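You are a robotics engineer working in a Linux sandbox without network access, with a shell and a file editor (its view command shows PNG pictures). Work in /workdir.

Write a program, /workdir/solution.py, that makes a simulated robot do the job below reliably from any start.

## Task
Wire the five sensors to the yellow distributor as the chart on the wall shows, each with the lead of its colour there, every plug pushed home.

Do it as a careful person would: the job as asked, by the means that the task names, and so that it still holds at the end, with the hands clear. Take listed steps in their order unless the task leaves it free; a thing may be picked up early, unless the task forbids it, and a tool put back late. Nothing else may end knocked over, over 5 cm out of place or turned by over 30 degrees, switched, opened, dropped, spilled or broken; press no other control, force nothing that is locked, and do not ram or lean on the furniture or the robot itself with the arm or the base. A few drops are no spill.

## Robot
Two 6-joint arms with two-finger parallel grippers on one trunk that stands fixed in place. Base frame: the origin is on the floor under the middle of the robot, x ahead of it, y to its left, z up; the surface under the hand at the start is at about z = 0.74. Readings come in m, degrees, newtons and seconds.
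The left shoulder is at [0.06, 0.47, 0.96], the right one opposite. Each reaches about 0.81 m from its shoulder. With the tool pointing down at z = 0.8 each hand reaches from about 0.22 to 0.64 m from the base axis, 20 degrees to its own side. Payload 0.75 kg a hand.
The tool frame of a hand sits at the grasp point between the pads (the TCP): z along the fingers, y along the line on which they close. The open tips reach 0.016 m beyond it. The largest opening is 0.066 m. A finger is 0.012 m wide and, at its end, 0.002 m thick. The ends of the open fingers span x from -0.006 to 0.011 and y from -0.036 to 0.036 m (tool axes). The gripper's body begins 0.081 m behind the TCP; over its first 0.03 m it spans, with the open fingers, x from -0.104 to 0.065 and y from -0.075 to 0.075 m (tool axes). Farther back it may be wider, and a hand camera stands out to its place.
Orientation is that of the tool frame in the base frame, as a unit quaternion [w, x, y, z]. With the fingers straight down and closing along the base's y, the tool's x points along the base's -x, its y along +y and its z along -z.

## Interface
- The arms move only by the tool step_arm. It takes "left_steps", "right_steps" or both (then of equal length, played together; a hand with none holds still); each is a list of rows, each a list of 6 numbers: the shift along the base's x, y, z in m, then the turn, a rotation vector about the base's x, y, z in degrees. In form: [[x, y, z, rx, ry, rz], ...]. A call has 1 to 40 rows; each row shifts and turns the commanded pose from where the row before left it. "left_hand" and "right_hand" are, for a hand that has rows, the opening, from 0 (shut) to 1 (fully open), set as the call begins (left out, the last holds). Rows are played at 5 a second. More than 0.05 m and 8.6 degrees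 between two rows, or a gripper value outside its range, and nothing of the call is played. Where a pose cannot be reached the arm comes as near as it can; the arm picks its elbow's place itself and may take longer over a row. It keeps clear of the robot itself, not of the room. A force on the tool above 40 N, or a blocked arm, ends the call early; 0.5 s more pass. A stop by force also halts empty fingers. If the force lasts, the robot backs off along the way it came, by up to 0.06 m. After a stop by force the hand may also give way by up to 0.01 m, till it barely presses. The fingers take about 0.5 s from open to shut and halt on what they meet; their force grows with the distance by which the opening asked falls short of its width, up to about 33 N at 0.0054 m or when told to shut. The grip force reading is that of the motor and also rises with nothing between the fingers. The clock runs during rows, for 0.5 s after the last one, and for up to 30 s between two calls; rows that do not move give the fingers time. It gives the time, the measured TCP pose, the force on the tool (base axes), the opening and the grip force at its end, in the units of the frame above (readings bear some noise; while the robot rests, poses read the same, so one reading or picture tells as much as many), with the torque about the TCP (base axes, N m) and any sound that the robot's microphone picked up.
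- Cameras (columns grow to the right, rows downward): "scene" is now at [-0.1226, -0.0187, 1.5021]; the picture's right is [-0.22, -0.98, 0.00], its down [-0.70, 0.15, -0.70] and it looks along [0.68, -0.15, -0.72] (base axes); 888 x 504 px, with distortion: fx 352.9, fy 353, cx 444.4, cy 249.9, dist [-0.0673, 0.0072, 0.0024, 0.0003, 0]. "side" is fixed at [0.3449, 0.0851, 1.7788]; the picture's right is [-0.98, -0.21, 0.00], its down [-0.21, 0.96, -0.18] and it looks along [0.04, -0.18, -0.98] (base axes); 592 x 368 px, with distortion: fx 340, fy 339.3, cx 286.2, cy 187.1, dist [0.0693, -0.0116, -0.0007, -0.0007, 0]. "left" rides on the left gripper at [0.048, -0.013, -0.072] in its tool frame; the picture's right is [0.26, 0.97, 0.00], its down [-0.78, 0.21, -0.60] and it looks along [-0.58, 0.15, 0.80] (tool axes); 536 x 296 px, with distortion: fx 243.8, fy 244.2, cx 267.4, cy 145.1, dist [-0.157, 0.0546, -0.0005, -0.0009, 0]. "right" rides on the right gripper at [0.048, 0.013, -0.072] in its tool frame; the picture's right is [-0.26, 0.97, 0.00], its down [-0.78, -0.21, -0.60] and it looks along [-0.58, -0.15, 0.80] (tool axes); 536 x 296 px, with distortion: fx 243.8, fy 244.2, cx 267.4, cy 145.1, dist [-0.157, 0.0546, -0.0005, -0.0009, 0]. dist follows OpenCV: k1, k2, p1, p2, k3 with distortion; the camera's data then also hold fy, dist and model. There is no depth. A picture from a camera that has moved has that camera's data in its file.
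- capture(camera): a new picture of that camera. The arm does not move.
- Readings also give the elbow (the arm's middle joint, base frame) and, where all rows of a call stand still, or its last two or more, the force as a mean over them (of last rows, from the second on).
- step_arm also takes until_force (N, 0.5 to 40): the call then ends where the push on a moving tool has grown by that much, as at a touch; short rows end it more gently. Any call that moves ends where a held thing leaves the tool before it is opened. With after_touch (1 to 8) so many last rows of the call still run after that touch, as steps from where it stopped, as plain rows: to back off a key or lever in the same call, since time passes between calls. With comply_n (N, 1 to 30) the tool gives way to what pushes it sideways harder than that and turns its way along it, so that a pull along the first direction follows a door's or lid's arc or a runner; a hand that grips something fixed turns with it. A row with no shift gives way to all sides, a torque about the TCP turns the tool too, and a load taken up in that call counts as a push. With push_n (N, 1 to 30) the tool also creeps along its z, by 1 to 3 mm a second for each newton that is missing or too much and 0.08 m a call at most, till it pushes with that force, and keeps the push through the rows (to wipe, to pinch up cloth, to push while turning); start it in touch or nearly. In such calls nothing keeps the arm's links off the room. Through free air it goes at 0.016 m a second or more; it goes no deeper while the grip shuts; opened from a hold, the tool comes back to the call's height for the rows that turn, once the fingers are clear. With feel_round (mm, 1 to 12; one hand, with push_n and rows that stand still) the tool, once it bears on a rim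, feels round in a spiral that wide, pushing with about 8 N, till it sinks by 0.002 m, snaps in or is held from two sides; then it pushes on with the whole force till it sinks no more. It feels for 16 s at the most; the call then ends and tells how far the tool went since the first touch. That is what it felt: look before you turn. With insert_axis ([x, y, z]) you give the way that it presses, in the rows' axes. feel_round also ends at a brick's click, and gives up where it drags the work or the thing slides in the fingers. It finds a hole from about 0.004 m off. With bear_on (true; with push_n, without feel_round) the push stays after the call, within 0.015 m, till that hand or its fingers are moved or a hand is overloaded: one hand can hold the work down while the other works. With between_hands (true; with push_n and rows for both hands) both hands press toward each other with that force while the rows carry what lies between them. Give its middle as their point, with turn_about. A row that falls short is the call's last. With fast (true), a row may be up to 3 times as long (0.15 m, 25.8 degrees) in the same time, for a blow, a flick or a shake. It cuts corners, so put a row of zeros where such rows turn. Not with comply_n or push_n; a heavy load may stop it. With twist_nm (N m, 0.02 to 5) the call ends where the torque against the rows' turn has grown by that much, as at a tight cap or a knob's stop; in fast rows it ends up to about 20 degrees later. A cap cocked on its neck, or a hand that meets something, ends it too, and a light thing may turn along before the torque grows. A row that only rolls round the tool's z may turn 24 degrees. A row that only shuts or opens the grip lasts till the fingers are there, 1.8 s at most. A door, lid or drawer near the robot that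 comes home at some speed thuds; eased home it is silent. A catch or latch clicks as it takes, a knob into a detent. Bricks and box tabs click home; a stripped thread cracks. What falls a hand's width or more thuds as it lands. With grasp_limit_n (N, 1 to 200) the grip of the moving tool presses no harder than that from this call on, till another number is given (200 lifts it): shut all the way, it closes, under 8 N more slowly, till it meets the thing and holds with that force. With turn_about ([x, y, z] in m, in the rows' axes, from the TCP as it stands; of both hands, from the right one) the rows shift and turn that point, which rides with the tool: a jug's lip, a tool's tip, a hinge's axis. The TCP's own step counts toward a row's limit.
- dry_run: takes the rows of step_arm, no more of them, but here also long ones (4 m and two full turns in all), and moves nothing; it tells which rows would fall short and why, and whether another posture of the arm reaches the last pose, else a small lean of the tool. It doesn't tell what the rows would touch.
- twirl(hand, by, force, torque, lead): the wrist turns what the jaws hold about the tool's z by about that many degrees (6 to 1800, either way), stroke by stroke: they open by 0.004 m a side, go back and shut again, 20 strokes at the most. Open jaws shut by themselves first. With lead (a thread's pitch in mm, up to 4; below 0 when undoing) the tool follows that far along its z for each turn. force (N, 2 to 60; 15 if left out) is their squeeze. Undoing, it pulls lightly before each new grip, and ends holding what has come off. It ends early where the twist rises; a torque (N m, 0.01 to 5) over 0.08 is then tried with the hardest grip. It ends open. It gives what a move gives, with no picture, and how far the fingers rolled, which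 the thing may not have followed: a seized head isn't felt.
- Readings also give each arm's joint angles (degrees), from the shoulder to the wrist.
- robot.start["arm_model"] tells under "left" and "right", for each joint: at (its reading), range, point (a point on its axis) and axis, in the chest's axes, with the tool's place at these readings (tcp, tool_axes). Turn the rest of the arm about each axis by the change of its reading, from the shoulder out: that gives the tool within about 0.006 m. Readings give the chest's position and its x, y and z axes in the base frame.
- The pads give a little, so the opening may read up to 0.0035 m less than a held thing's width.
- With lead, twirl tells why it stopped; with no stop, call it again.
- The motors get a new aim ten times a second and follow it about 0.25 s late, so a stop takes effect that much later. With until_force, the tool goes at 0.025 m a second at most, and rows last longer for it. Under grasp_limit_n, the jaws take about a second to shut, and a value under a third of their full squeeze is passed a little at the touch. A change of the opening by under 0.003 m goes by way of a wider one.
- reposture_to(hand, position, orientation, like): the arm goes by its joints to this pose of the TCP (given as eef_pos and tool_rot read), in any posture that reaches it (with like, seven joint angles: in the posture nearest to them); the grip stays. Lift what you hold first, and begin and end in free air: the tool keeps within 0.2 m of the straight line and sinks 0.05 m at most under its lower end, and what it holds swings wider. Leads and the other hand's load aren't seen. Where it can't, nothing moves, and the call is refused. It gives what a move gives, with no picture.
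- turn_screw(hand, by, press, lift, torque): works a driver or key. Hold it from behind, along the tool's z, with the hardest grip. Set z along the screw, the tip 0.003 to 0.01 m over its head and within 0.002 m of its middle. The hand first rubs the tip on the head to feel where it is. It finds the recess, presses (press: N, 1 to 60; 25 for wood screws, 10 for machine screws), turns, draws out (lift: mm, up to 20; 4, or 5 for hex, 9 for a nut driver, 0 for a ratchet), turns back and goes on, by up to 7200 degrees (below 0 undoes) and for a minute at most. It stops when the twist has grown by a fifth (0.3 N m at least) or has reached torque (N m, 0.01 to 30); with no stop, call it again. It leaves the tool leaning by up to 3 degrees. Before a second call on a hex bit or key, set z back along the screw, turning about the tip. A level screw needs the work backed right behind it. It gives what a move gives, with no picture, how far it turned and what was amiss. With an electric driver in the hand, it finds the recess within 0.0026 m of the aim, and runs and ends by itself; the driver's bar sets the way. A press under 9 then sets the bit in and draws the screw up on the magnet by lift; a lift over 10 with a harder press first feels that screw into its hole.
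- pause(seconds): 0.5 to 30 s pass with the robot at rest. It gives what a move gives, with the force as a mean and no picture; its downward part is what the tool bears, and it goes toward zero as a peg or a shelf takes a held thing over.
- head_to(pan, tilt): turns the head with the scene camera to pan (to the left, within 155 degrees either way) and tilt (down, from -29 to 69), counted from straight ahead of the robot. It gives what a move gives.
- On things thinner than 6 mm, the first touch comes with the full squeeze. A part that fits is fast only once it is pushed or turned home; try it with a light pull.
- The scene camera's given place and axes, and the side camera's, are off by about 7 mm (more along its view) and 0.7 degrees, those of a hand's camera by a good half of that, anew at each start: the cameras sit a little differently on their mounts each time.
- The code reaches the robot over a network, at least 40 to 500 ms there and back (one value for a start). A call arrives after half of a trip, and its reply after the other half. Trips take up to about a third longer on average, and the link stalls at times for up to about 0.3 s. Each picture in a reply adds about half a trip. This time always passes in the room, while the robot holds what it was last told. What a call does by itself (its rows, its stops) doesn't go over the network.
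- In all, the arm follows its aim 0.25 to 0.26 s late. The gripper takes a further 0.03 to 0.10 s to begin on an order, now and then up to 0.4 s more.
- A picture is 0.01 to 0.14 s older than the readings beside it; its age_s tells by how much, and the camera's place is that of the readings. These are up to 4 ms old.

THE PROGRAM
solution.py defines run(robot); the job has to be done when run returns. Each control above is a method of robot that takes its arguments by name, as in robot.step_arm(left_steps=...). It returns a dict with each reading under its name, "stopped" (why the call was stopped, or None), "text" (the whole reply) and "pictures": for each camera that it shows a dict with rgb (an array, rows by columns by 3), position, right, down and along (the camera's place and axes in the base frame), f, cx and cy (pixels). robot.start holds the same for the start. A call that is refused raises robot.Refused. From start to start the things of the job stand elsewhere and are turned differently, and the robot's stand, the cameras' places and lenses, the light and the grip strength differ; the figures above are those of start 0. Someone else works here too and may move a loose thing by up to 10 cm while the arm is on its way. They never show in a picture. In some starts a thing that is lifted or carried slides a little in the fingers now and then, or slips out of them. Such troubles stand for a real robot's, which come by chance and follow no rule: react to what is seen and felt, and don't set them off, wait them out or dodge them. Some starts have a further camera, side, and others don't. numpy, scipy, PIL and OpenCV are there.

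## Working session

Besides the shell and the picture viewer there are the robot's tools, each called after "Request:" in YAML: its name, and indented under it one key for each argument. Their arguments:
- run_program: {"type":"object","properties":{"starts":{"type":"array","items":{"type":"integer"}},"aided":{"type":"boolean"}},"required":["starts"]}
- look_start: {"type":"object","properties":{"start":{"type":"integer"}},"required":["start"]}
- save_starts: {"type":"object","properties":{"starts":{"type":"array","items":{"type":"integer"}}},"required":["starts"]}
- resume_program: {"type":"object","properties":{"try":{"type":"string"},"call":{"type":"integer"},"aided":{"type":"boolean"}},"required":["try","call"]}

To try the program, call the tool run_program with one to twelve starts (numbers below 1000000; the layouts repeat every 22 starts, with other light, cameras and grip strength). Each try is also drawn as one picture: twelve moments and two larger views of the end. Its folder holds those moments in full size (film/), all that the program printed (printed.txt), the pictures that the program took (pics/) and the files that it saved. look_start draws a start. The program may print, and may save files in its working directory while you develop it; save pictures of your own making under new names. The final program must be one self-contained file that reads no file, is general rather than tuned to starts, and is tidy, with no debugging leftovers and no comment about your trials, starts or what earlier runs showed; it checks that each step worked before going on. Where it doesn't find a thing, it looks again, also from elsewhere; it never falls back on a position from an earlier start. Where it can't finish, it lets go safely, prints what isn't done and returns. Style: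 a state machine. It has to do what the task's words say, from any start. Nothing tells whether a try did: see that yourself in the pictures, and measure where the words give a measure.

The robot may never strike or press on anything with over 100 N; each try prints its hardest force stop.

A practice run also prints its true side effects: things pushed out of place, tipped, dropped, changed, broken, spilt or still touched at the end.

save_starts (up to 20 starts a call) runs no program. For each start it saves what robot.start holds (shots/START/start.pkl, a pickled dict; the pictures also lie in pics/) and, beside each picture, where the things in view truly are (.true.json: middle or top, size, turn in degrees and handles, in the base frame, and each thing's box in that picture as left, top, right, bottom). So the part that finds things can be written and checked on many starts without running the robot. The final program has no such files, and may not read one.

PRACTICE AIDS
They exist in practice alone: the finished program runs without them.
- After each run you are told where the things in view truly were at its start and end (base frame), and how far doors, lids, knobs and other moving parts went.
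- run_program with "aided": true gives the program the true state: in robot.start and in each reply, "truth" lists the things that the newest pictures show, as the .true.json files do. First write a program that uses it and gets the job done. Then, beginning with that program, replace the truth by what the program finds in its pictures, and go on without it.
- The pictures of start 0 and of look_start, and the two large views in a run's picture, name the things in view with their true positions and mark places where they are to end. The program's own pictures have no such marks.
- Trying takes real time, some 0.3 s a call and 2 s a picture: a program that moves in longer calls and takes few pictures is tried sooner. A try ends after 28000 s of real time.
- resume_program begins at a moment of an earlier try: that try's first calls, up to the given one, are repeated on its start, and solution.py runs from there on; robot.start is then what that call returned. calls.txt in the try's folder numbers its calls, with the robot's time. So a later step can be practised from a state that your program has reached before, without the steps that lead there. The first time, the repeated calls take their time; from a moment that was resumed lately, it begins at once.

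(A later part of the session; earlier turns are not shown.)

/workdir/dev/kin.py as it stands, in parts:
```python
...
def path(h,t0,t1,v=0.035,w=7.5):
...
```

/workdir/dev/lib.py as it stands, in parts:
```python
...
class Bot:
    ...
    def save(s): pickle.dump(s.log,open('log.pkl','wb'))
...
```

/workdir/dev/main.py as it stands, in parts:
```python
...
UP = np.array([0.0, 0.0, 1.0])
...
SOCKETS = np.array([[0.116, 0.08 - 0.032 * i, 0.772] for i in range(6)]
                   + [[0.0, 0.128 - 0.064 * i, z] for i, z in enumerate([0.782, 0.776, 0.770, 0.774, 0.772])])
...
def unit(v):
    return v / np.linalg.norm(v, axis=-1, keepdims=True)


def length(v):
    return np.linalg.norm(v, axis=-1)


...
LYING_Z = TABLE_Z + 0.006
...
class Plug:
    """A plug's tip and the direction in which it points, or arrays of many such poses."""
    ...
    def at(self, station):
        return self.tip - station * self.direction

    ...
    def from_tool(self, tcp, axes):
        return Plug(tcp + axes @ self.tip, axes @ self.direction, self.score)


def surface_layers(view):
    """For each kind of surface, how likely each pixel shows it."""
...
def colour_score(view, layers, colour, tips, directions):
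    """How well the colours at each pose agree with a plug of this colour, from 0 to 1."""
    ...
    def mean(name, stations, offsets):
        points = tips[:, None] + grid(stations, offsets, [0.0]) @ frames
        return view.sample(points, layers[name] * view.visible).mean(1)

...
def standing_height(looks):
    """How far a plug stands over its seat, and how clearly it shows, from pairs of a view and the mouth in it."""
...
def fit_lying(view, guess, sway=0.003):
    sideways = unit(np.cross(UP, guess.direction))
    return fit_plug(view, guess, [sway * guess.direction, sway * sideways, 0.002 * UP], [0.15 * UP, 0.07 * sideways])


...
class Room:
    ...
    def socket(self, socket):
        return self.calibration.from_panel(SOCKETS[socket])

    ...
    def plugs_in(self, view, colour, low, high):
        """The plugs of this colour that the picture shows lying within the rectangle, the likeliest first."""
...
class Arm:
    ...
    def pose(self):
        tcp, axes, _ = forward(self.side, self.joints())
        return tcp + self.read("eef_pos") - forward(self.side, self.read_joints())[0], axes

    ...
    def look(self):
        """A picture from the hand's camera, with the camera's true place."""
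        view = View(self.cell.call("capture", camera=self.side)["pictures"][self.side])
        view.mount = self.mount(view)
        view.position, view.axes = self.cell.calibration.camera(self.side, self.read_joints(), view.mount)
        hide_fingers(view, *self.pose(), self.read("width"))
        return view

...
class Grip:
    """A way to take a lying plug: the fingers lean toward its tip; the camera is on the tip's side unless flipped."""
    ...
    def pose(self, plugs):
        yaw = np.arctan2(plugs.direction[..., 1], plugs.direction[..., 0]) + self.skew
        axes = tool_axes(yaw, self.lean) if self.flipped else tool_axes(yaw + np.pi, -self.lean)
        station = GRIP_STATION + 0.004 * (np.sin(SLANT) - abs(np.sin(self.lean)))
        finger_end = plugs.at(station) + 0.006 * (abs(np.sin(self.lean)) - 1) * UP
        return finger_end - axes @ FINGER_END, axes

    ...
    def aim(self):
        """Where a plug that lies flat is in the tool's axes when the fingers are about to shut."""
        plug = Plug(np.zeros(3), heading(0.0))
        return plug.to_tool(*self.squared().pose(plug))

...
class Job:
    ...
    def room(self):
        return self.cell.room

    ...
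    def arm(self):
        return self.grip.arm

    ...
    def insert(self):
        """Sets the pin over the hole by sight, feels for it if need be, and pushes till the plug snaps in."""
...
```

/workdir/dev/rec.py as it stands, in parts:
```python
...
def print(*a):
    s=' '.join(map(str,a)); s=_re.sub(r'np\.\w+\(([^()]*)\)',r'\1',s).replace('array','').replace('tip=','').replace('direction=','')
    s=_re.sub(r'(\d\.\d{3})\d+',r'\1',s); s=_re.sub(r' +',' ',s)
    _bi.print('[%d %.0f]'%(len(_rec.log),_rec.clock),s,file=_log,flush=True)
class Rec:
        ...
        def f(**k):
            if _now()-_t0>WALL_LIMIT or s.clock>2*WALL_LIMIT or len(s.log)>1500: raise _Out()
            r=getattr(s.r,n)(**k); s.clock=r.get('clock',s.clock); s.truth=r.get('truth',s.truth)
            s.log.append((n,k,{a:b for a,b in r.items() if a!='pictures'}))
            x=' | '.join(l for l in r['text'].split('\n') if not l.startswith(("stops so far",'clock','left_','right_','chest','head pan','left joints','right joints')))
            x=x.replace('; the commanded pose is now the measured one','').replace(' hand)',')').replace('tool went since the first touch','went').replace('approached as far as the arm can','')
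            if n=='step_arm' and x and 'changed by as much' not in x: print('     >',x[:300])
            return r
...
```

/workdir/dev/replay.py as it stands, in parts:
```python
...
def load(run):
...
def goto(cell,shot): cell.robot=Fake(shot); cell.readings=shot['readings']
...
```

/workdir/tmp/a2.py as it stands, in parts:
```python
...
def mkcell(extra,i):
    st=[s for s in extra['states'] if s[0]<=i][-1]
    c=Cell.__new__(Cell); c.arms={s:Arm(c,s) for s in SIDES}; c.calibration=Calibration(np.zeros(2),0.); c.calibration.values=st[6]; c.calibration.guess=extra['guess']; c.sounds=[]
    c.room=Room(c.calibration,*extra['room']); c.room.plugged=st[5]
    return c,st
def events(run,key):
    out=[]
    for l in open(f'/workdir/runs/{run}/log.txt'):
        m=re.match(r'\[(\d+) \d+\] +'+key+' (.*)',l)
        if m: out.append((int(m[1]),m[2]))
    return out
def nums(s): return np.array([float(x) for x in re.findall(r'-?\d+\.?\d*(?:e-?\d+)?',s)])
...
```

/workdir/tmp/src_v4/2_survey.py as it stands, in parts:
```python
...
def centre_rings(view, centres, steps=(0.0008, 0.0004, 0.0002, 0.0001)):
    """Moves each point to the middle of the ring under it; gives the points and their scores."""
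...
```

View /workdir/tmp/v.png

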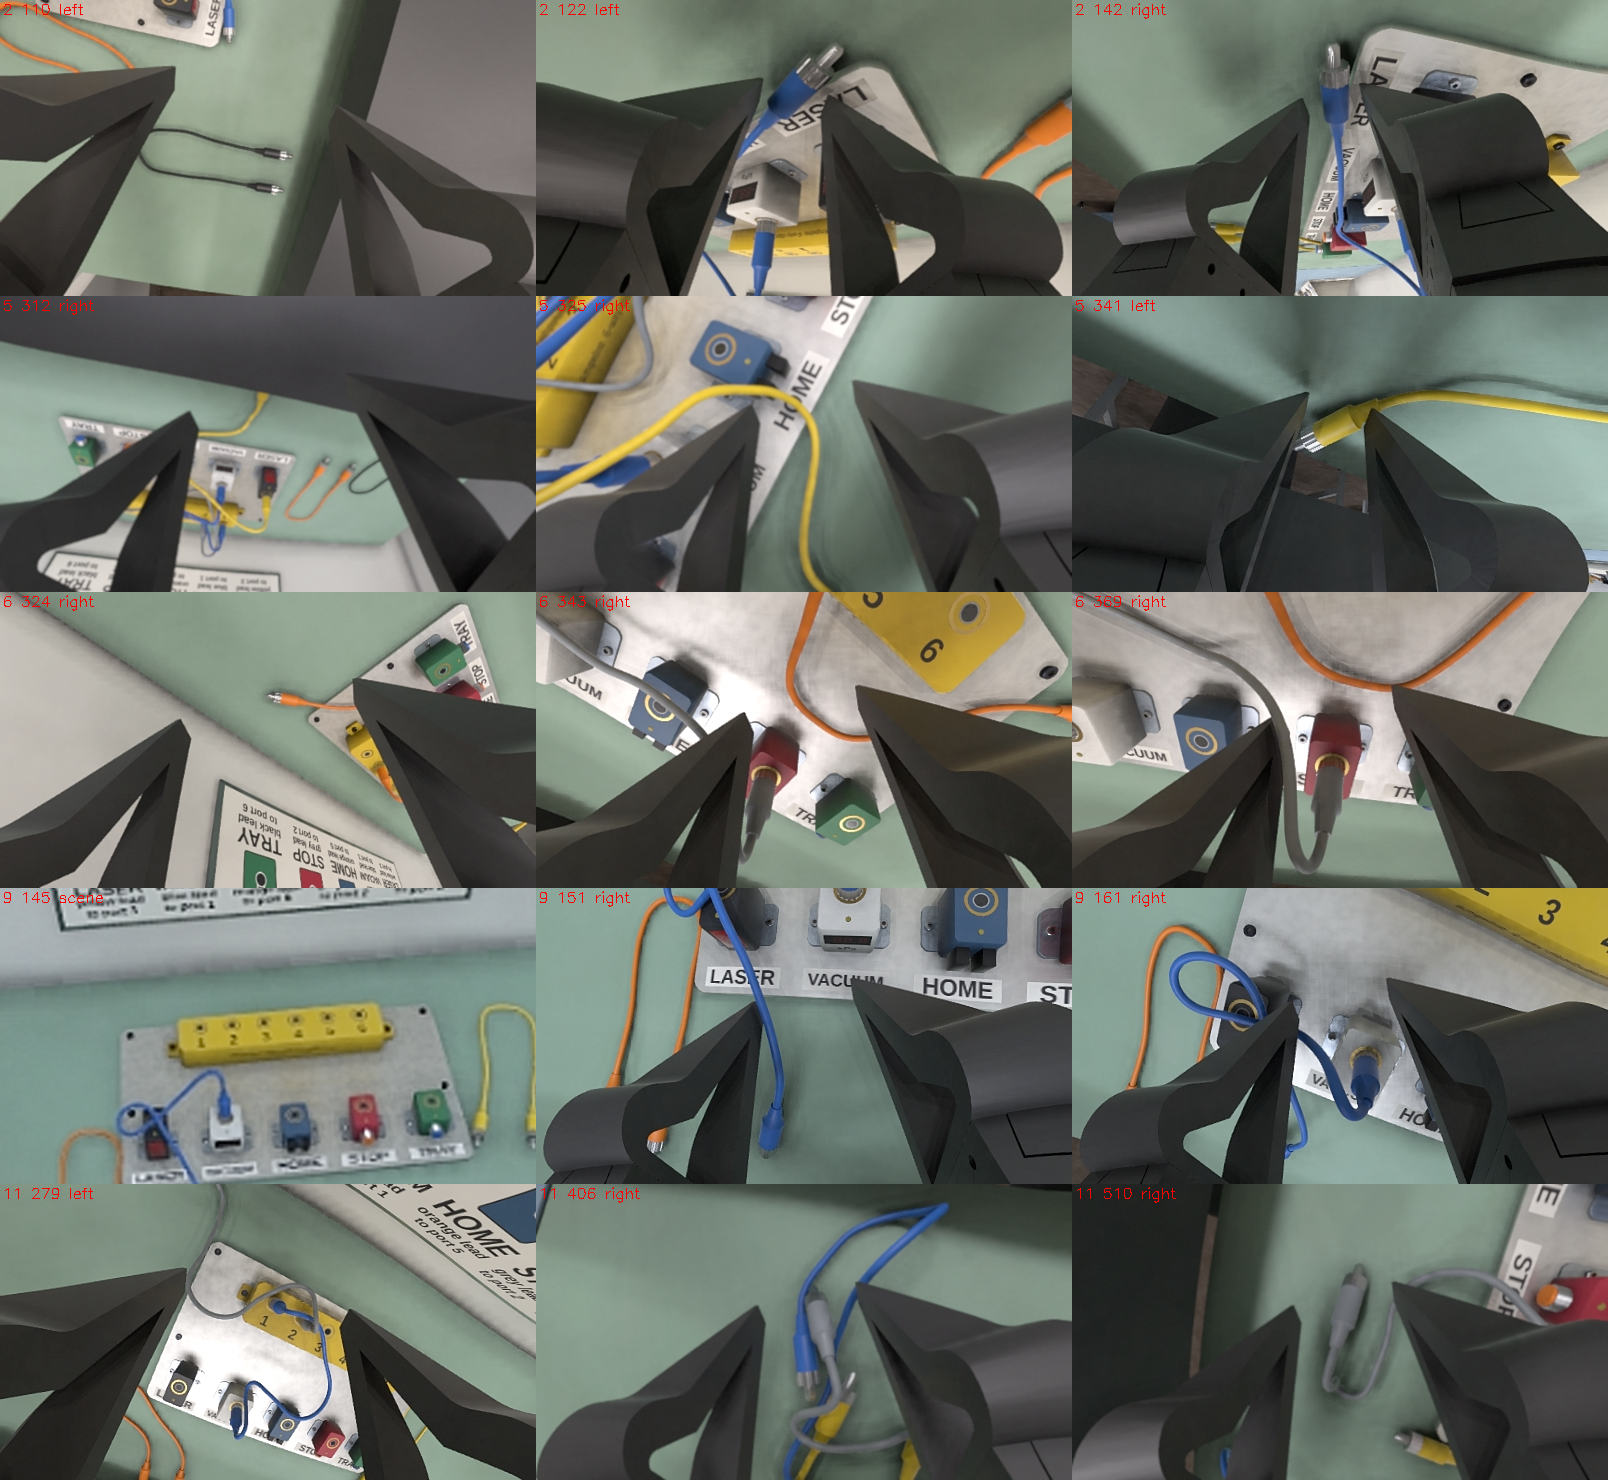

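```bash
cd /workdir && cat dev/mkexp.py; cat dev/exp3.py; cat build.py; head -5 runs/018_start10/calls.txt; grep -n "^30[0-9]\|^31[0-2]" runs/018_start10/calls.txt | cut -c1-150; nproc
```

```text
"mkexp.py RUN CALL EXP: builds solution.py = src + rec + restore(state of RUN at CALL) + dev/EXP.py"
import sys,pickle,subprocess,numpy as np
run,call,exp=sys.argv[1],int(sys.argv[2]),sys.argv[3]
log,extra=pickle.load(open(f'/workdir/runs/{run}/log.pkl','rb'))
st=[s for s in extra['states'] if s[0]<=call][-1]
L=lambda a:np.asarray(a).tolist()
open('/workdir/dev/_state.py','w').write(f'''
def restore(robot):
    job=Job(robot); c=job.cell
    c.calibration.values=np.array({L(st[6])}); c.calibration.guess=np.array({L(extra['guess'])}); c.calibration.agreeing=lambda side:7
    room=[np.array(a) for a in {L(extra['room'])}]
    c.room=Room(c.calibration,*room); c.room.plugged={st[5]}
    job.wiring={{'yellow':(6,2),'blue':(7,0),'orange':(8,4),'grey':(9,1),'black':(10,5)}}
    job.colour,job.socket,job.anchor={st[2]!r},{st[3]},{st[4]}
    job.held={'None' if not st[7] else 'Plug(np.array(%s),np.array(%s))'%(L(st[7][0]),L(st[7][1]))}
    _rec.extra['states']=[(0,'x',None,None,None,dict(c.room.plugged),c.calibration.values,None)]; _rec.extra['room']=room; _rec.extra['guess']=c.calibration.guess
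    return job
def tr(tag,colour=''):
    print(tag,[(t['name'][:3],t['centre'],t.get('tilt'),t.get('yaw')) for t in _rec.truth if colour+' plug' in t['name'] and (colour or t['centre'][2]>0.76)])
''')
subprocess.run(['python','/workdir/build.py','rec','_state',exp]); print(st[:6])
def vault_pose(tip,az,t,p,held_r,grip_pt):
    axes=tool_axes(az,t); d=tool_axes(az,p)[...,2]
    return tip-held_r*d-turned(axes,grip_pt),axes
def exp(robot):
    job=restore(robot); c=job.cell; R=c.arms['right']; R.holding=True; held=job.held
    R.anchor=c.room.socket(9)+0.037*UP
    print(held, c.room.socket(9))
    R.shift(0.04*UP)
    for variant,(t0max,limit,push) in enumerate([(58,200,5),(58,10,5),(50,200,None),(50,10,None)]):
        held=held_plug(R,R.look(),held); h=np.arctan2(held.direction[0],held.direction[2])
        r=(held.tip[2]-0.012)/held.direction[2] if h<1.0 else GRIP_STATION
        gp=held.at(r); t0=min(np.radians(t0max),h+0.1); t1=np.radians(20)
        print('variant',variant,'held',held.tip*1e3,np.degrees(h),r,gp*1e3)
        low,high=c.room.table_corners()
        o=grid(np.arange(0.25,high[0],0.02),np.arange(low[1],high[1],0.02),np.radians(range(-120,121,15)))
        tips=np.c_[o[:,:2],np.full(len(o),TABLE_Z)]
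        ok=(c.room.table_space(tips)>0.025)&(length(tips-c.room.socket(9))<0.17); o,tips=o[ok],tips[ok]
        J=np.stack([inverse('right',*vault_pose(tips,o[:,2],t,p,r,gp)) for t,p in((t0,t0-h),(t0,0.),(t1,0.))])
        sc=np.minimum(joint_room(J).min(0)/0.3,c.room.clearance('right',J,0.012).min(0)/0.012).clip(-1,1)-0.1*np.nan_to_num(np.abs(J[0]-R.joints()).max(-1))
        k=sc.argmax(); tip,az=tips[k],o[k,2]; print('place',tip,np.degrees(az),sc[k])
        tcp,axes=vault_pose(tip,az,t0,t0-h,r,gp)
        R.travel(inverse('right',tcp+0.035*UP,axes),floor=0.84,stride=0.025); R.settle(tcp+0.012*UP,axes,0.004)
        R.touch_down(0.03); print('touch',(R.pose()[0]-tcp)*1e3); R.look(); tr('down','grey')
        if limit<200: R.hold(3,grasp_limit_n=limit)
        stages=[(t0,t0-h),(t0,0.05),(t1,0.05)]
        for a,b in zip(stages,stages[1:]):
            n=int(max(abs(a[0]-b[0]),abs(a[1]-b[1]))/0.06)+2
            T,P=np.linspace(a,b,n).T
            tc,ax=vault_pose(tip,np.full(n,az),T,P,r,gp); W=inverse('right',tc,ax)
            rows=rows_between(*forward('right',W-R.errors(W))[:2]); before=R.pose()[0]
            if push: R.play(np.concatenate([np.zeros((3,6)),rows]),push_n=push,insert_axis=DOWNWARD)
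            else:
                if a is stages[0]: rows[0,2]-=0.004
                R.play(rows)
            print('moved',(R.pose()[0]-before)*1e3,'wanted',(tc[-1]-tc[0])*1e3,R.read('contact_force'),R.read('width')); R.look(); tr('stage','grey')
        R.hold(3,opening=0.0,grasp_limit_n=200); R.shift(0.03*UP)
        d=tool_axes(0.,t1)[...,2]*0+np.array([np.sin(t1),0,np.cos(t1)])
        held=held_plug(R,R.look(),Plug(gp+r*d,d)); print('after',held.tip*1e3,np.degrees(np.arctan2(held.direction[0],held.direction[2])),held.score,stands_out(held)); tr('lifted','grey')
        # back to a flat hold
        g=Grip(R,(0.09,0.44,0.44,0.44)[variant]); view=c.scene(-6,48); pl=Planner(c,view,surface_layers(view),'grey',0)
        places=pl.reachable(pl.table_places(9),g,R.joints()); need,bend=pl.strain(places,c.room.socket(9)); places.score-=0.4*bend; place=pl.best(places[need<0.19])
        lay_flat(g,place,0.84); let_go(R,0.04*UP)
        plug=approach_plug(g,'grey',place); held=shut_on_plug(g,'grey',plug); R.anchor=c.room.socket(9)+0.037*UP; R.shift(0.04*UP)
run=recorded(exp)
import glob,sys
src=''.join(open(f).read() for f in sorted(glob.glob('/workdir/src/[0-9]*.py')))
open('/workdir/dev/main.py','w').write(src)
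if len(sys.argv)>1:
    extra='' if sys.argv[1]=='final' else ''.join('\n\n'+open(f'/workdir/dev/{a}.py').read() for a in sys.argv[1:])
    open('/workdir/solution.py','w').write(src+extra)
1 2.9 s step_arm
2 6.2 s step_arm
3 7.5 s head_to
4 7.8 s capture
5 11.4 s step_arm
300:300 608.9 s step_arm
301:301 615.5 s step_arm
302:302 615.7 s capture
303:303 618.1 s step_arm
304:304 619.9 s step_arm
305:305 620.1 s capture
306:306 622.4 s step_arm
307:307 624.2 s step_arm
308:308 625.9 s step_arm
309:309 627.7 s step_arm
310:310 629.3 s step_arm
311:311 647.2 s step_arm
312:312 649.1 s step_arm
2
```

```bash
cd /workdir && export OMP_NUM_THREADS=1 && cat > tmp/q7.py <<'EOF'
import sys,glob,time; sys.path.insert(0,'/workdir/tmp'); sys.path.insert(0,'/workdir/dev')
from a2 import *
res=[]
for d in sorted(glob.glob(f'/workdir/runs/018_start*')):
    run=d.split('/')[-1]
    shots,log,extra=load(run); by={s['i']:s for s in shots}
    for i,txt in events(run,'reseated'):
        s=by[i]; c,st=mkcell(extra,i-1); goto(c,s); arm=c.arms[s['cam']]; view=arm.look(); tcp,ax=arm.pose()
        exp=Grip(arm).aim().from_tool(tcp,ax); exp.direction=unit(exp.direction*[1,1,0])
        ps=[x for x in s['truth'] if x['name']==st[2]+' plug' and length(np.array(x['centre'])-tcp)<0.06]
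        if not ps: continue
        p=min(ps,key=lambda x:length(np.array(x['centre'])-tcp))
        # truth frame offset
        tp=[np.array(x['centre']) for sh in shots[-12:] for x in sh['truth'] or [] if 'plug' in x['name'] and x['centre'][2]>0.78]
        off=np.median([t-c.room.socket(np.argmin(length(c.room.socket(slice(None))-t))) for t in tp],0)*[1,1,0]
        ta=(np.array(p['centre'])-off-exp.at(0.023))@exp.direction
        t0=time.time()
        fits=[fit_lying(view,Plug(exp.tip+k*exp.direction,exp.direction)) for k in np.arange(-0.027,0.02,0.009)]
        b=max(fits,key=lambda f:f.score); al=(b.tip-exp.tip)@exp.direction
        rest=max([f.score for f in fits if length(f.tip-b.tip)>0.004])
        print(run[9:],i,st[2][:3],'truth %.0f tilt %s fit %.0f  err %.0f score %.2f next %.2f  old out %.0f  %.1fs'%(ta*1e3,p.get('tilt'),al*1e3,(al-ta)*1e3,b.score,rest,nums(txt)[7]*1e3,time.time()-t0), '<<<<' if abs(al-ta)>0.004 else '')
EOF
python tmp/q7.py
```

```text
10 147 blu truth 13 tilt 91 fit 13  err 1 score 1.07 next 0.72  old out 37  0.5s 
10 221 gre truth 11 tilt 90 fit -21  err -33 score 0.86 next 0.82  old out -3  0.6s <<<<
10 242 gre truth -3 tilt 89 fit -1  err 1 score 1.11 next 0.95  old out 22  0.5s 
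10 366 ora truth -1 tilt 90 fit -1  err 1 score 1.12 next 0.88  old out 23  0.5s 
11 124 blu truth 1 tilt 91 fit -0  err -1 score 1.23 next 0.91  old out 24  0.5s 
11 183 gre truth 4 tilt 85 fit 5  err 1 score 0.85 next 0.76  old out 27  0.5s 
11 225 gre truth 16 tilt 90 fit 15  err -1 score 1.16 next 0.86  old out 39  0.5s 
11 268 gre truth 17 tilt 92 fit 16  err -1 score 1.26 next 0.85  old out 40  0.6s 
11 440 gre truth 2 tilt 63 fit -4  err -6 score 0.94 next 0.87  old out 19  0.5s <<<<
11 466 gre truth -22 tilt 74 fit -31  err -9 score 1.07 next 0.96  old out -3  0.5s <<<<
11 503 gre truth -12 tilt 60 fit -18  err -6 score 1.00 next 0.86  old out 4  0.5s <<<<
11 628 blu truth -5 tilt 90 fit -4  err 1 score 1.60 next 1.22  old out 20  0.5s 
13 119 blu truth 2 tilt 91 fit 2  err 0 score 1.33 next 1.04  old out 26  0.5s 
13 359 ora truth 6 tilt 89 fit 9  err 2 score 1.17 next 0.91  old out 32  0.5s 
13 488 bla truth -24 tilt 90 fit -23  err 1 score 1.37 next 0.89  old out 5  0.5s 
13 536 bla truth 0 tilt 89 fit 3  err 3 score 1.42 next 1.08  old out 27  0.5s 
14 123 blu truth -3 tilt 80 fit -2  err 1 score 1.52 next 1.23  old out 21  0.6s 
14 158 gre truth -3 tilt 90 fit -0  err 3 score 1.30 next 1.03  old out 24  0.6s 
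14 252 yel truth 5 tilt 90 fit 5  err 1 score 1.52 next 1.18  old out 29  0.6s 
14 313 ora truth 2 tilt 90 fit 1  err -0 score 1.31 next 1.10  old out 25  0.6s 
14 370 ora truth 4 tilt 92 fit 4  err 0 score 1.16 next 0.91  old out 28  0.5s 
14 429 bla truth 2 tilt 90 fit 2  err -0 score 1.35 next 1.05  old out 26  0.6s 
15 123 blu truth 14 tilt 90 fit 15  err 1 score 1.20 next 0.89  old out 38  0.6s 
15 145 blu truth 3 tilt 91 fit 3  err -1 score 1.11 next 0.88  old out 26  0.6s 
15 213 gre truth 12 tilt 90 fit 13  err 1 score 0.99 next 0.78  old out 36  0.5s 
15 234 gre truth -2 tilt 90 fit -1  err 1 score 1.23 next 0.99  old out 23  0.6s 
15 309 yel truth 12 tilt 89 fit 12  err -0 score 1.46 next 0.87  old out 36  0.6s 
15 330 yel truth 8 tilt 88 fit 9  err 0 score 1.33 next 0.84  old out 32  0.6s 
15 347 yel truth 16 tilt 91 fit 16  err -0 score 1.20 next 0.91  old out 39  0.6s 
15 369 yel truth 14 tilt 90 fit 14  err -0 score 1.35 next 0.89  old out 38  0.6s 
15 394 yel truth 8 tilt 90 fit 7  err -0 score 1.58 next 0.91  old out 31  0.5s 
16 195 blu truth 12 tilt 91 fit 12  err -0 score 1.02 next 0.74  old out 36  0.6s 
16 216 blu truth 6 tilt 95 fit 6  err -0 score 0.99 next 0.88  old out 30  0.6s 
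16 321 gre truth -2 tilt 90 fit 0  err 2 score 1.25 next 0.97  old out 24  0.6s 
16 410 gre truth -1 tilt 89 fit 0  err 1 score 1.00 next 0.75  old out 23  0.6s 
16 476 yel truth -0 tilt 67 fit -4  err -4 score 1.10 next 1.01  old out 18  0.6s 
16 514 yel truth -5 tilt 62 fit -9  err -4 score 0.99 next 0.88  old out 12  0.6s 
16 538 yel truth -6 tilt 90 fit -6  err -0 score 1.07 next 1.03  old out 17  0.6s 
16 559 yel truth -20 tilt 88 fit -21  err -1 score 1.07 next 1.05  old out -3  0.6s 
2 294 gre truth 7 tilt 91 fit 9  err 2 score 0.80 next 0.75  old out 31  0.5s 
2 374 yel truth -17 tilt 87 fit -16  err 1 score 1.52 next 1.18  old out 7  0.5s 
2 400 yel truth 5 tilt 90 fit 6  err 1 score 1.36 next 1.05  old out 29  0.6s 
2 504 ora truth -3 tilt 87 fit -3  err 0 score 1.18 next 0.95  old out 20  0.6s 
4 98 blu truth 4 tilt 90 fit 5  err 1 score 1.31 next 0.94  old out 29  0.5s 
4 137 blu truth -27 tilt 89 fit -27  err 0 score 1.32 next 0.83  old out -2  0.6s 
4 174 blu truth 12 tilt 90 fit 12  err 0 score 1.34 next 1.01  old out 36  0.5s 
4 199 blu truth 7 tilt 89 fit 8  err 1 score 1.31 next 0.83  old out 31  0.5s 
4 212 blu truth 4 tilt 90 fit 5  err 1 score 1.37 next 1.06  old out 29  0.5s 
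4 277 gre truth -4 tilt 90 fit -3  err 1 score 1.14 next 0.94  old out 21  0.5s 
4 344 yel truth -9 tilt 91 fit -8  err 0 score 1.40 next 1.06  old out 16  0.5s 
4 403 ora truth 11 tilt 97 fit 12  err 1 score 1.38 next 1.05  old out 36  0.5s 
4 453 ora truth 9 tilt 92 fit 10  err 1 score 1.05 next 0.83  old out 34  0.6s 
4 474 ora truth 3 tilt 90 fit 3  err 1 score 1.20 next 1.01  old out 26  0.5s 
4 542 bla truth 4 tilt 89 fit 6  err 2 score 1.26 next 0.92  old out 30  0.5s 
5 123 blu truth -6 tilt 90 fit -4  err 2 score 1.50 next 1.00  old out 20  0.6s 
5 220 yel truth -1 tilt 90 fit 0  err 1 score 1.20 next 0.99  old out 24  0.6s 
5 258 yel truth 4 tilt 113 fit 4  err -1 score 1.22 next 0.97  old out 31  0.6s 
5 307 yel truth 11 tilt 90 fit 12  err 0 score 1.43 next 1.10  old out 35  0.6s 
5 401 yel truth -0 tilt 96 fit -0  err -0 score 1.42 next 1.12  old out 24  0.6s 
5 471 ora truth -7 tilt 92 fit -7  err 0 score 1.39 next 1.11  old out 17  0.5s 
5 534 bla truth 3 tilt 92 fit 5  err 2 score 1.42 next 1.23  old out 28  0.6s 
5 586 bla truth -5 tilt 87 fit -5  err -1 score 1.31 next 0.94  old out 18  0.5s 
6 243 yel truth -3 tilt 79 fit -4  err -1 score 1.33 next 1.22  old out 18  0.5s 
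6 280 ora truth 4 tilt 86 fit 3  err -1 score 1.43 next 0.99  old out 27  0.5s 
6 319 ora truth -10 tilt 91 fit -11  err -0 score 1.28 next 0.94  old out 13  0.6s 
6 416 ora truth -23 tilt 90 fit -24  err -1 score 1.44 next 1.02  old out 4  0.5s 
6 437 ora truth 7 tilt 90 fit 7  err -1 score 1.45 next 0.92  old out 30  0.6s 
6 497 bla truth -1 tilt 93 fit -1  err 1 score 1.62 next 1.18  old out 23  0.5s 
6 533 bla truth -19 tilt 90 fit -20  err -1 score 1.38 next 0.71  old out 3  0.5s 
8 134 blu truth -13 tilt 89 fit -14  err -1 score 1.35 next 1.04  old out 9  0.6s 
8 158 blu truth 5 tilt 84 fit 4  err -1 score 1.18 next 1.01  old out 27  0.6s 
8 230 gre truth 0 tilt 87 fit -19  err -20 score 0.84 next 0.75  old out 24  0.6s <<<<
8 414 ora truth 2 tilt 95 fit 1  err -1 score 1.44 next 1.22  old out 26  0.6s 
8 455 ora truth -6 tilt 89 fit -8  err -2 score 1.38 next 1.05  old out 16  0.6s 
8 531 bla truth 3 tilt 93 fit 4  err 1 score 1.13 next 0.99  old out 28  0.6s 
8 572 bla truth 7 tilt 92 fit 8  err 1 score 1.12 next 0.89  old out 32  0.6s 
9 194 blu truth -2 tilt 78 fit 2  err 4 score 1.32 next 1.07  old out 22  0.6s 
9 329 yel truth 0 tilt 89 fit 1  err 0 score 1.61 next 1.26  old out 24  0.5s 
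9 450 bla truth 2 tilt 90 fit 3  err 1 score 1.33 next 1.07  old out 27  0.6s 
9 486 bla truth 3 tilt 89 fit 5  err 1 score 1.43 next 1.05  old out 29  0.5s 
```

```bash
cd /workdir && export OMP_NUM_THREADS=1 && cat > tmp/q8.py <<'EOF'
import sys,glob,time; sys.path.insert(0,'/workdir/tmp'); sys.path.insert(0,'/workdir/dev')
from a2 import *
res=[]
for d in sorted(glob.glob(f'/workdir/runs/{sys.argv[1]}_start*')):
    run=d.split('/')[-1]
    shots,log,extra=load(run); by={s['i']:s for s in shots}
    for i,txt in events(run,'seen'):
        if i not in by or by[i]['cam']=='scene': continue
        s=by[i]; c,st=mkcell(extra,i-1); goto(c,s); arm=c.arms[s['cam']]; view=arm.look(); col=st[2]
        spot=np.r_[nums(txt)[:2],LYING_Z]
        if run.endswith('t15') and i>520: continue
        try: plugs=c.room.plugs_in(view,col,spot-0.17,spot+0.17)
        except Setback: continue
        T=[np.array(x['centre']) for j in range(max(0,i-3),i) for x in log[j][2].get('truth') or [] if x['name']==col+' plug']
        layers=surface_layers(view)
        for p in plugs:
            if p.score<0.2: continue
            f=fit_lying(view,p); dist=min([length((t-f.at(0.023))[:2]) for t in T]+[1])
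            tint=colour_score(view,layers,col,f.tip[None],f.direction[None])[0]
            res.append((run,i,col,float(p.score),float(f.score),float(tint),float(dist),float(length(f.tip-view.position))))
pickle.dump(res,open(f'/workdir/tmp/q8_{sys.argv[1]}.pkl','wb'))
EOF
python tmp/q8.py 018 & python tmp/q8.py 016; wait; python - <<'EOF'
import pickle,numpy as np,cv2
R=pickle.load(open('/workdir/tmp/q8_018.pkl','rb'))+pickle.load(open('/workdir/tmp/q8_016.pkl','rb'))
cols=['yellow','blue','orange','grey','black']; im=np.full((800,2000,3),255,np.uint8)
for r in R:
    k=cols.index(r[2]); good=r[6]<0.013
    for row,x in enumerate((r[3],r[5])):
        cv2.circle(im,(int(400*k+x*390),int(400*row+400-r[4]*200)),2,(0,160,0) if good else (0,0,255),-1)
for k in range(5):
    cv2.line(im,(400*k,0),(400*k,800),0); cv2.putText(im,cols[k],(400*k+5,15),0,.5,0)
for y in (0.5,1,1.5):
    for row in (0,1): cv2.line(im,(0,int(400*row+400-y*200)),(2000,int(400*row+400-y*200)),(200,200,200))
cv2.imwrite('/workdir/tmp/v.png',im); print(len(R))
EOF
```

```text
1389
```

View /workdir/tmp/v.png

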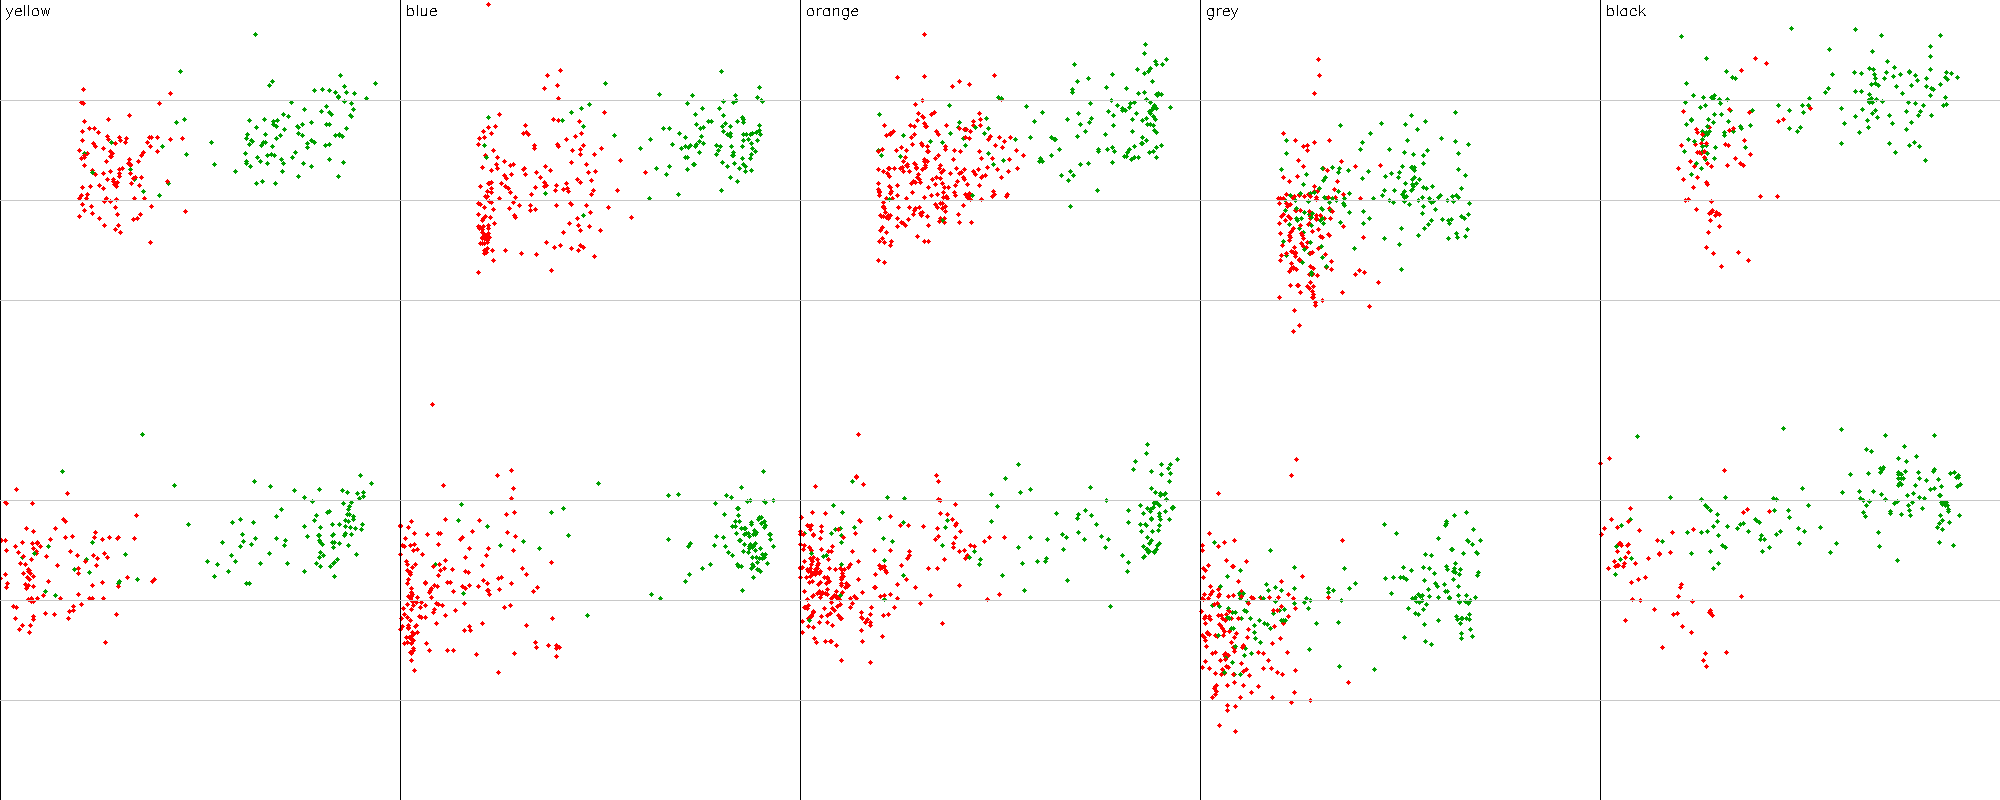

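```bash
cd /workdir && export OMP_NUM_THREADS=1 && cat > tmp/q9.py <<'EOF'
import sys,glob,time; sys.path.insert(0,'/workdir/tmp'); sys.path.insert(0,'/workdir/dev')
from a2 import *
def inspections(prefix):
    for d in sorted(glob.glob(f'/workdir/runs/{prefix}_start*')):
        run=d.split('/')[-1]
        shots,log,extra=load(run); S=extra['states']+[(len(log),'end')]
        if 'lookouts' not in extra: continue
        for j,st in enumerate(S[:-1]):
            if st[1]!='inspect': continue
            sh=[s for s in shots if st[0]<s['i']<=S[j+1][0]]
            if len(sh)!=len(extra['lookouts']): continue
            c,_=mkcell(extra,st[0]); views=[]
            for s in sh:
                goto(c,s); views.append(c.arms[s['cam']].look())
            T={}
            for s in sh:
                for x in s['truth'] or []:
                    if 'plug' in x['name']:
                        dd=length(c.room.socket(slice(None))+0.013*UP-x['centre']); k=int(dd.argmin())
                        if dd[k]<0.02: T[k]=(round((x['centre'][2]-SOCKETS[k,2])*1e3),x.get('tilt'))
            yield run,st[0],st[5],views,[l[2] for l in extra['lookouts']],T,c
if __name__=='__main__':
    for run,i,plugged,views,mouths,T,c in inspections(sys.argv[1]):
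        out=[]
        for k in sorted(plugged):
            looks=[(v,m[k]) for v,m in zip(views,mouths) if k in m]
            if not looks: out.append(f'{k}:none'); continue
            h,cl=standing_height(looks); e=[centre_rings(v,m[None],[0.0004])[1][0] for v,m in looks]
            bad=not(max(e)<0.5 and cl>1.1 and h<0.0011); t=T.get(k,('?',))[0]
            if bad or t!='?' and t>14: out.append('%s%d(%d) t%s h%.1f c%.2f e%.2f'%('' if bad else 'MISS ',k,len(looks),t,h*1e3,cl,max(e)))
        print(run[9:],i,' | '.join(out))
EOF
python tmp/q9.py 018; grep -n "def ring_score" -A42 src/2_survey.py
```

```text
10 456 0(4) t13 h-0.4 c1.41 e0.51 | 1(5) t14 h-0.4 c0.97 e0.49 | 2(4) t17 h2.2 c1.19 e0.24 | 5(4) t14 h0.0 c1.58 e0.53 | 7(4) t14 h1.4 c1.46 e0.32 | 10(3) t15 h1.6 c1.83 e0.33
10 554 0(4) t14 h1.2 c1.38 e0.45 | 1(5) t14 h-0.4 c1.00 e0.55 | 2(4) t16 h2.4 c1.22 e0.32
10 609 0(4) t14 h1.2 c1.39 e0.31 | 1(5) t14 h-0.6 c0.99 e0.60 | 2(4) t17 h2.6 c1.23 e0.44 | 5(4) t13 h-0.2 c1.60 e0.56 | 7(4) t14 h1.2 c1.45 e0.33
10 671 1(5) t14 h-1.0 c1.02 e0.66 | 2(4) t17 h2.4 c1.28 e0.50 | 5(4) t14 h0.4 c1.56 e0.51
10 706 1(5) t14 h-1.0 c0.99 e0.57 | 2(4) t17 h1.8 c1.25 e0.45 | 5(4) t14 h0.6 c1.59 e0.53
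13 549 0(3) t14 h0.4 c1.41 e0.59 | 1(5) t13 h-1.0 c1.07 e0.58 | 2(5) t14 h-0.8 c1.31 e0.64 | 4(4) t16 h3.2 c1.22 e0.48 | 5(4) t14 h1.2 c1.69 e0.54
13 643 0(3) t14 h1.2 c1.41 e0.43 | 2(5) t14 h-0.2 c1.21 e0.58 | 5(4) t14 h0.4 c1.70 e0.52 | 7(2) t14 h1.2 c1.43 e0.04
13 710 2(5) t14 h-1.0 c1.25 e0.58 | 4(4) t14 h0.0 c1.25 e0.58
13 761 1(5) t14 h-1.0 c1.09 e0.41 | 4(4) t14 h-1.0 c1.29 e0.59 | 5(4) t14 h1.2 c1.52 e0.32 | 7(2) t14 h1.6 c1.42 e0.07
13 809 1(5) t14 h-1.0 c1.10 e0.34 | 4(4) t13 h-0.6 c1.27 e0.51 | 7(2) t14 h1.4 c1.37 e0.00
14 471 4(4) t13 h-0.6 c1.37 e0.67 | 5(4) t13 h0.4 c1.74 e0.57 | 7(2) t15 h1.8 c1.58 e0.32
14 529 4(4) t13 h-1.0 c1.37 e0.52 | 5(4) t13 h0.0 c1.72 e0.64
14 575 2(5) t14 h-0.8 c1.40 e0.50
14 608 2(5) t14 h-0.8 c1.32 e0.52
14 643 2(5) t13 h-1.0 c1.35 e0.58 | 4(4) t14 h1.2 c1.34 e0.36
14 676 
2 582 1(4) t14 h-0.2 c1.16 e0.51 | 4(3) t16 h3.4 c1.39 e0.41 | 5(3) t13 h0.0 c1.65 e0.67
2 645 MISS 1(4) t15 h0.8 c1.20 e0.40 | 5(3) t14 h2.0 c1.71 e0.20
2 678 0(3) t13 h7.0 c1.44 e0.00 | MISS 1(4) t15 h1.0 c1.20 e0.38 | 4(3) t14 h1.2 c1.41 e0.21
2 712 0(3) t15 h1.2 c1.30 e0.32 | MISS 1(4) t15 h0.0 c1.22 e0.22 | 4(3) t14 h1.4 c1.35 e0.18 | 5(3) t14 h1.2 c1.74 e0.38
4 587 0(5) t14 h-0.2 c1.40 e0.55 | 1(5) t15 h1.2 c1.02 e0.42 | 2(6) t13 h-1.0 c1.34 e0.68 | 4(4) t13 h-0.6 c1.29 e0.58
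4 643 0(5) t14 h-0.6 c1.40 e0.57 | 1(5) t15 h2.0 c0.99 e0.33 | 2(6) t14 h-1.0 c1.29 e0.70 | 4(4) t14 h-0.8 c1.26 e0.53 | 5(4) t13 h-0.6 c1.58 e0.58
4 728 2(6) t14 h-0.8 c1.29 e0.64 | 4(4) t13 h-0.8 c1.28 e0.60
4 771 2(6) t13 h-1.0 c1.31 e0.68 | 4(4) t13 h-1.0 c1.25 e0.56
5 601 5(4) t13 h-0.2 c1.52 e0.59
5 637 5(4) t14 h0.4 c1.54 e0.63
5 674 5(4) t14 h0.0 c1.53 e0.56
5 709 4(5) t13 h-1.0 c1.29 e0.56 | 5(4) t14 h0.8 c1.50 e0.52
5 743 5(4) t14 h1.0 c1.53 e0.67
6 559 2(6) t13 h-1.0 c1.43 e0.65 | 5(4) t13 h-0.4 c1.79 e0.71
6 603 0(5) t13 h0.0 c1.38 e0.51 | 2(6) t13 h-1.0 c1.37 e0.54 | 5(4) t15 h0.8 c1.73 e0.62
6 668 0(5) t15 h1.6 c1.46 e0.30 | 2(6) t14 h-0.6 c1.40 e0.58 | 5(4) t13 h-0.4 c1.78 e0.63
6 732 2(6) t14 h-0.8 c1.45 e0.59 | 5(4) t13 h-0.2 c1.77 e0.57
8 587 0(5) t14 h7.0 c1.29 e0.26 | 1(5) t13 h-0.8 c1.23 e0.56 | 2(5) t14 h-1.0 c1.34 e0.70 | 4(5) t14 h-1.0 c1.19 e0.58 | 5(5) t14 h1.4 c1.55 e0.52
8 687 0(5) t15 h1.6 c1.26 e0.25 | 2(5) t14 h-0.2 c1.27 e0.63 | 4(5) t14 h-1.0 c1.26 e0.62
8 752 1(5) t14 h-0.4 c1.10 e0.14 | 2(5) t14 h-1.0 c1.33 e0.61 | MISS 4(5) t15 h0.6 c1.21 e0.49 | 7(2) t14 h1.6 c1.34 e0.00
8 805 2(5) t14 h-0.2 c1.28 e0.54 | 4(5) t15 h1.0 c1.19 e0.53 | 5(5) t14 h0.2 c1.54 e0.52 | 7(2) t14 h1.4 c1.39 e0.00
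8 853 4(5) t13 h-1.0 c1.25 e0.56 | 7(2) t14 h1.6 c1.39 e0.07
8 886 2(5) t14 h-0.2 c1.27 e0.62 | 5(5) t14 h1.4 c1.55 e0.41 | 7(2) t15 h1.6 c1.36 e0.00
9 501 4(4) t17 h3.8 c1.41 e0.19 | 5(2) t14 h7.8 c1.62 e0.32 | 9(4) t16 h2.2 c1.34 e0.44
9 567 4(4) t16 h3.2 c1.41 e0.19
9 606 4(4) t16 h3.0 c1.41 e0.08
9 642 4(4) t17 h4.0 c1.39 e0.11
87:def ring_score(view, centres):
88-    """How much the picture round each level point looks like rings about a dark hole, from 0 to 1."""
89-    colours = view.sample(centres[..., None, None, :] + RING_PATTERN)
90-    rings = colours.mean(-2)
91-    weights = length(RING_PATTERN[:, 0]) / length(RING_PATTERN[:, 0]).sum()
92-    between = ((rings - (weights @ rings)[..., None, :]) ** 2).sum(-1) @ weights
93-    within = ((colours - rings[..., None, :]) ** 2).sum(-1).mean(-1) @ weights
94-    brightness = rings.max(-1)
95-    return between / (between + within + 30) * (brightness[..., :2].mean(-1) < brightness[..., 3:7].mean(-1) - 3)
96-
97-
98-def centre_rings(view, centres, steps=(0.0008, 0.0004, 0.0002, 0.0001)):
99-    """Moves each point to the middle of the ring under it; gives the points and their scores."""
100-    index = np.arange(len(centres))
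101-    for step in steps:
102-        trials = centres[:, None] + step * grid([-1, 0, 1], [-1, 0, 1], [0])
103-        scores = ring_score(view, trials)
104-        best = scores.argmax(1)
105-        centres, score = trials[index, best], scores[index, best]
106-    return centres, score * view.sees(centres[:, None] + RING_PATTERN[-1]).all(1)
107-
108-
109-def find_rings(view, sockets):
110-    """Rays to everything near the panel that looks like a socket."""
111-    points = level_grid(sockets.min(0) - 0.07, sockets.max(0) + 0.06, sockets[:, 2].mean(), 0.001)
112-    brightness = np.log(view.sample(points).max(-1) + 20)
113-    hole = (cv2.GaussianBlur(brightness, (0, 0), 3.5) - cv2.GaussianBlur(brightness, (0, 0), 1.3)) * view.sees(points)
114-    peaks = (hole == cv2.dilate(hole, np.ones((7, 7)))) & (hole > 0.02)
115-    if not peaks.any():
116-        return np.zeros((0, 3))
117-    centres, scores = centre_rings(view, points[peaks][np.argsort(-hole[peaks])[:200]])
118-    best = np.argsort(-scores)[:20]
119-    return view.rays(centres[best[scores[best] > 0.4]])
120-
121-
122-def match_rings(seen, expected, distances):
123-    """Pairs (ring, socket) under the small shift, turn and scaling of the picture that explains most rings."""
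124-    ahead = unit(expected.mean(0))
125-    right = unit(np.cross([0.0, 1.0, 0.0], ahead))
126-
127-    def flat(rays):
128-        return (rays @ right + 1j * (rays @ np.cross(ahead, right))) / (rays @ ahead)
129-
```

```bash
cd /workdir && export OMP_NUM_THREADS=1 && cat > tmp/q10.py <<'EOF'
import sys; sys.path.insert(0,'/workdir/tmp')
from q9 import *
R=[]
for run,i,plugged,views,mouths,T,c in inspections('018'):
    for k in range(11):
        looks=[(v,m[k]) for v,m in zip(views,mouths) if k in m]
        if not looks: continue
        h,cl=standing_height(looks); e=sorted([centre_rings(v,m[None],[0.0004])[1][0] for v,m in looks])
        R.append((k,h,cl,np.mean(e),np.median(e),e[-1],T.get(k,(0,))[0]))
R=np.array(R); np.save('/workdir/tmp/q10.npy',R)
for k in range(11):
    r=R[R[:,0]==k]; ok=(r[:,6]>0)&(r[:,6]<15)
    print(k,len(r),'clear',np.percentile(r[:,2],[0,10,50,90,100]),'mean e',np.percentile(r[:,3],[0,10,50,90,100]),'max e',np.percentile(r[:,5],[0,50,100]), 'h',np.percentile(r[ok,1]*1e3,[10,50,90]) if ok.any() else '')
for t in (13,14,15,16,17):
    r=R[R[:,6]==t]; print(t,len(r),np.percentile(r[:,1]*1e3,[0,10,25,50,75,90,97,100]))
EOF
python tmp/q10.py
```

```text
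0 43 clear [1.26 1.3  1.4  1.53 1.61] mean e [0.   0.   0.12 0.18 0.31] max e [0.   0.39 0.59] h [-1.   0.   1.2]
1 43 clear [0.97 1.   1.15 1.22 1.25] mean e [0.03 0.05 0.14 0.21 0.26] max e [0.09 0.39 0.66] h [-1.   -0.8   0.26]
2 43 clear [1.19 1.24 1.31 1.43 1.45] mean e [0.03 0.06 0.18 0.35 0.43] max e [0.05 0.5  0.7 ] h [-1.  -1.  -0.2]
3 43 clear [0.63 0.66 0.82 0.94 1.02] mean e [0.06 0.47 0.74 0.89 0.93] max e [0.12 0.95 0.97] h 
4 43 clear [1.19 1.21 1.28 1.4  1.41] mean e [0.05 0.11 0.21 0.3  0.34] max e [0.08 0.41 0.67] h [-1.   -0.6   0.92]
5 43 clear [1.49 1.52 1.59 1.78 1.88] mean e [0.08 0.13 0.19 0.3  0.36] max e [0.2  0.49 0.71] h [-0.2  0.6  1.2]
6 43 clear [1.4  1.43 1.66 1.76 1.8 ] mean e [0.14 0.18 0.29 0.34 0.38] max e [0.21 0.31 0.46] h [-0.6 -0.2  0.4]
7 43 clear [1.33 1.38 1.45 1.55 1.58] mean e [0.   0.   0.   0.15 0.32] max e [0.   0.   0.45] h [-0.8  0.4  1.4]
8 43 clear [1.25 1.26 1.39 1.49 1.56] mean e [0.19 0.22 0.26 0.37 0.41] max e [0.2  0.32 0.46] h [-0.6 -0.2  0.2]
9 43 clear [1.21 1.23 1.36 1.42 1.44] mean e [0.04 0.1  0.23 0.36 0.4 ] max e [0.18 0.39 0.47] h [-0.4 -0.2  0.4]
10 43 clear [1.6  1.61 1.82 1.95 2.02] mean e [0.   0.   0.08 0.19 0.26] max e [0.   0.27 0.48] h [-0.2   0.2   0.58]
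13 191 [-1.  -1.  -0.8 -0.4  0.   0.2  0.4  7. ]
14 213 [-1.   -1.   -0.2   0.2   0.6   1.16  1.4   7.8 ]
15 14 [0.   0.66 0.85 1.2  1.6  1.74 1.92 2.  ]
16 6 [2.2  2.3  2.55 3.1  3.2  3.3  3.37 3.4 ]
17 6 [1.8  2.   2.25 2.5  3.5  3.9  3.97 4.  ]
```

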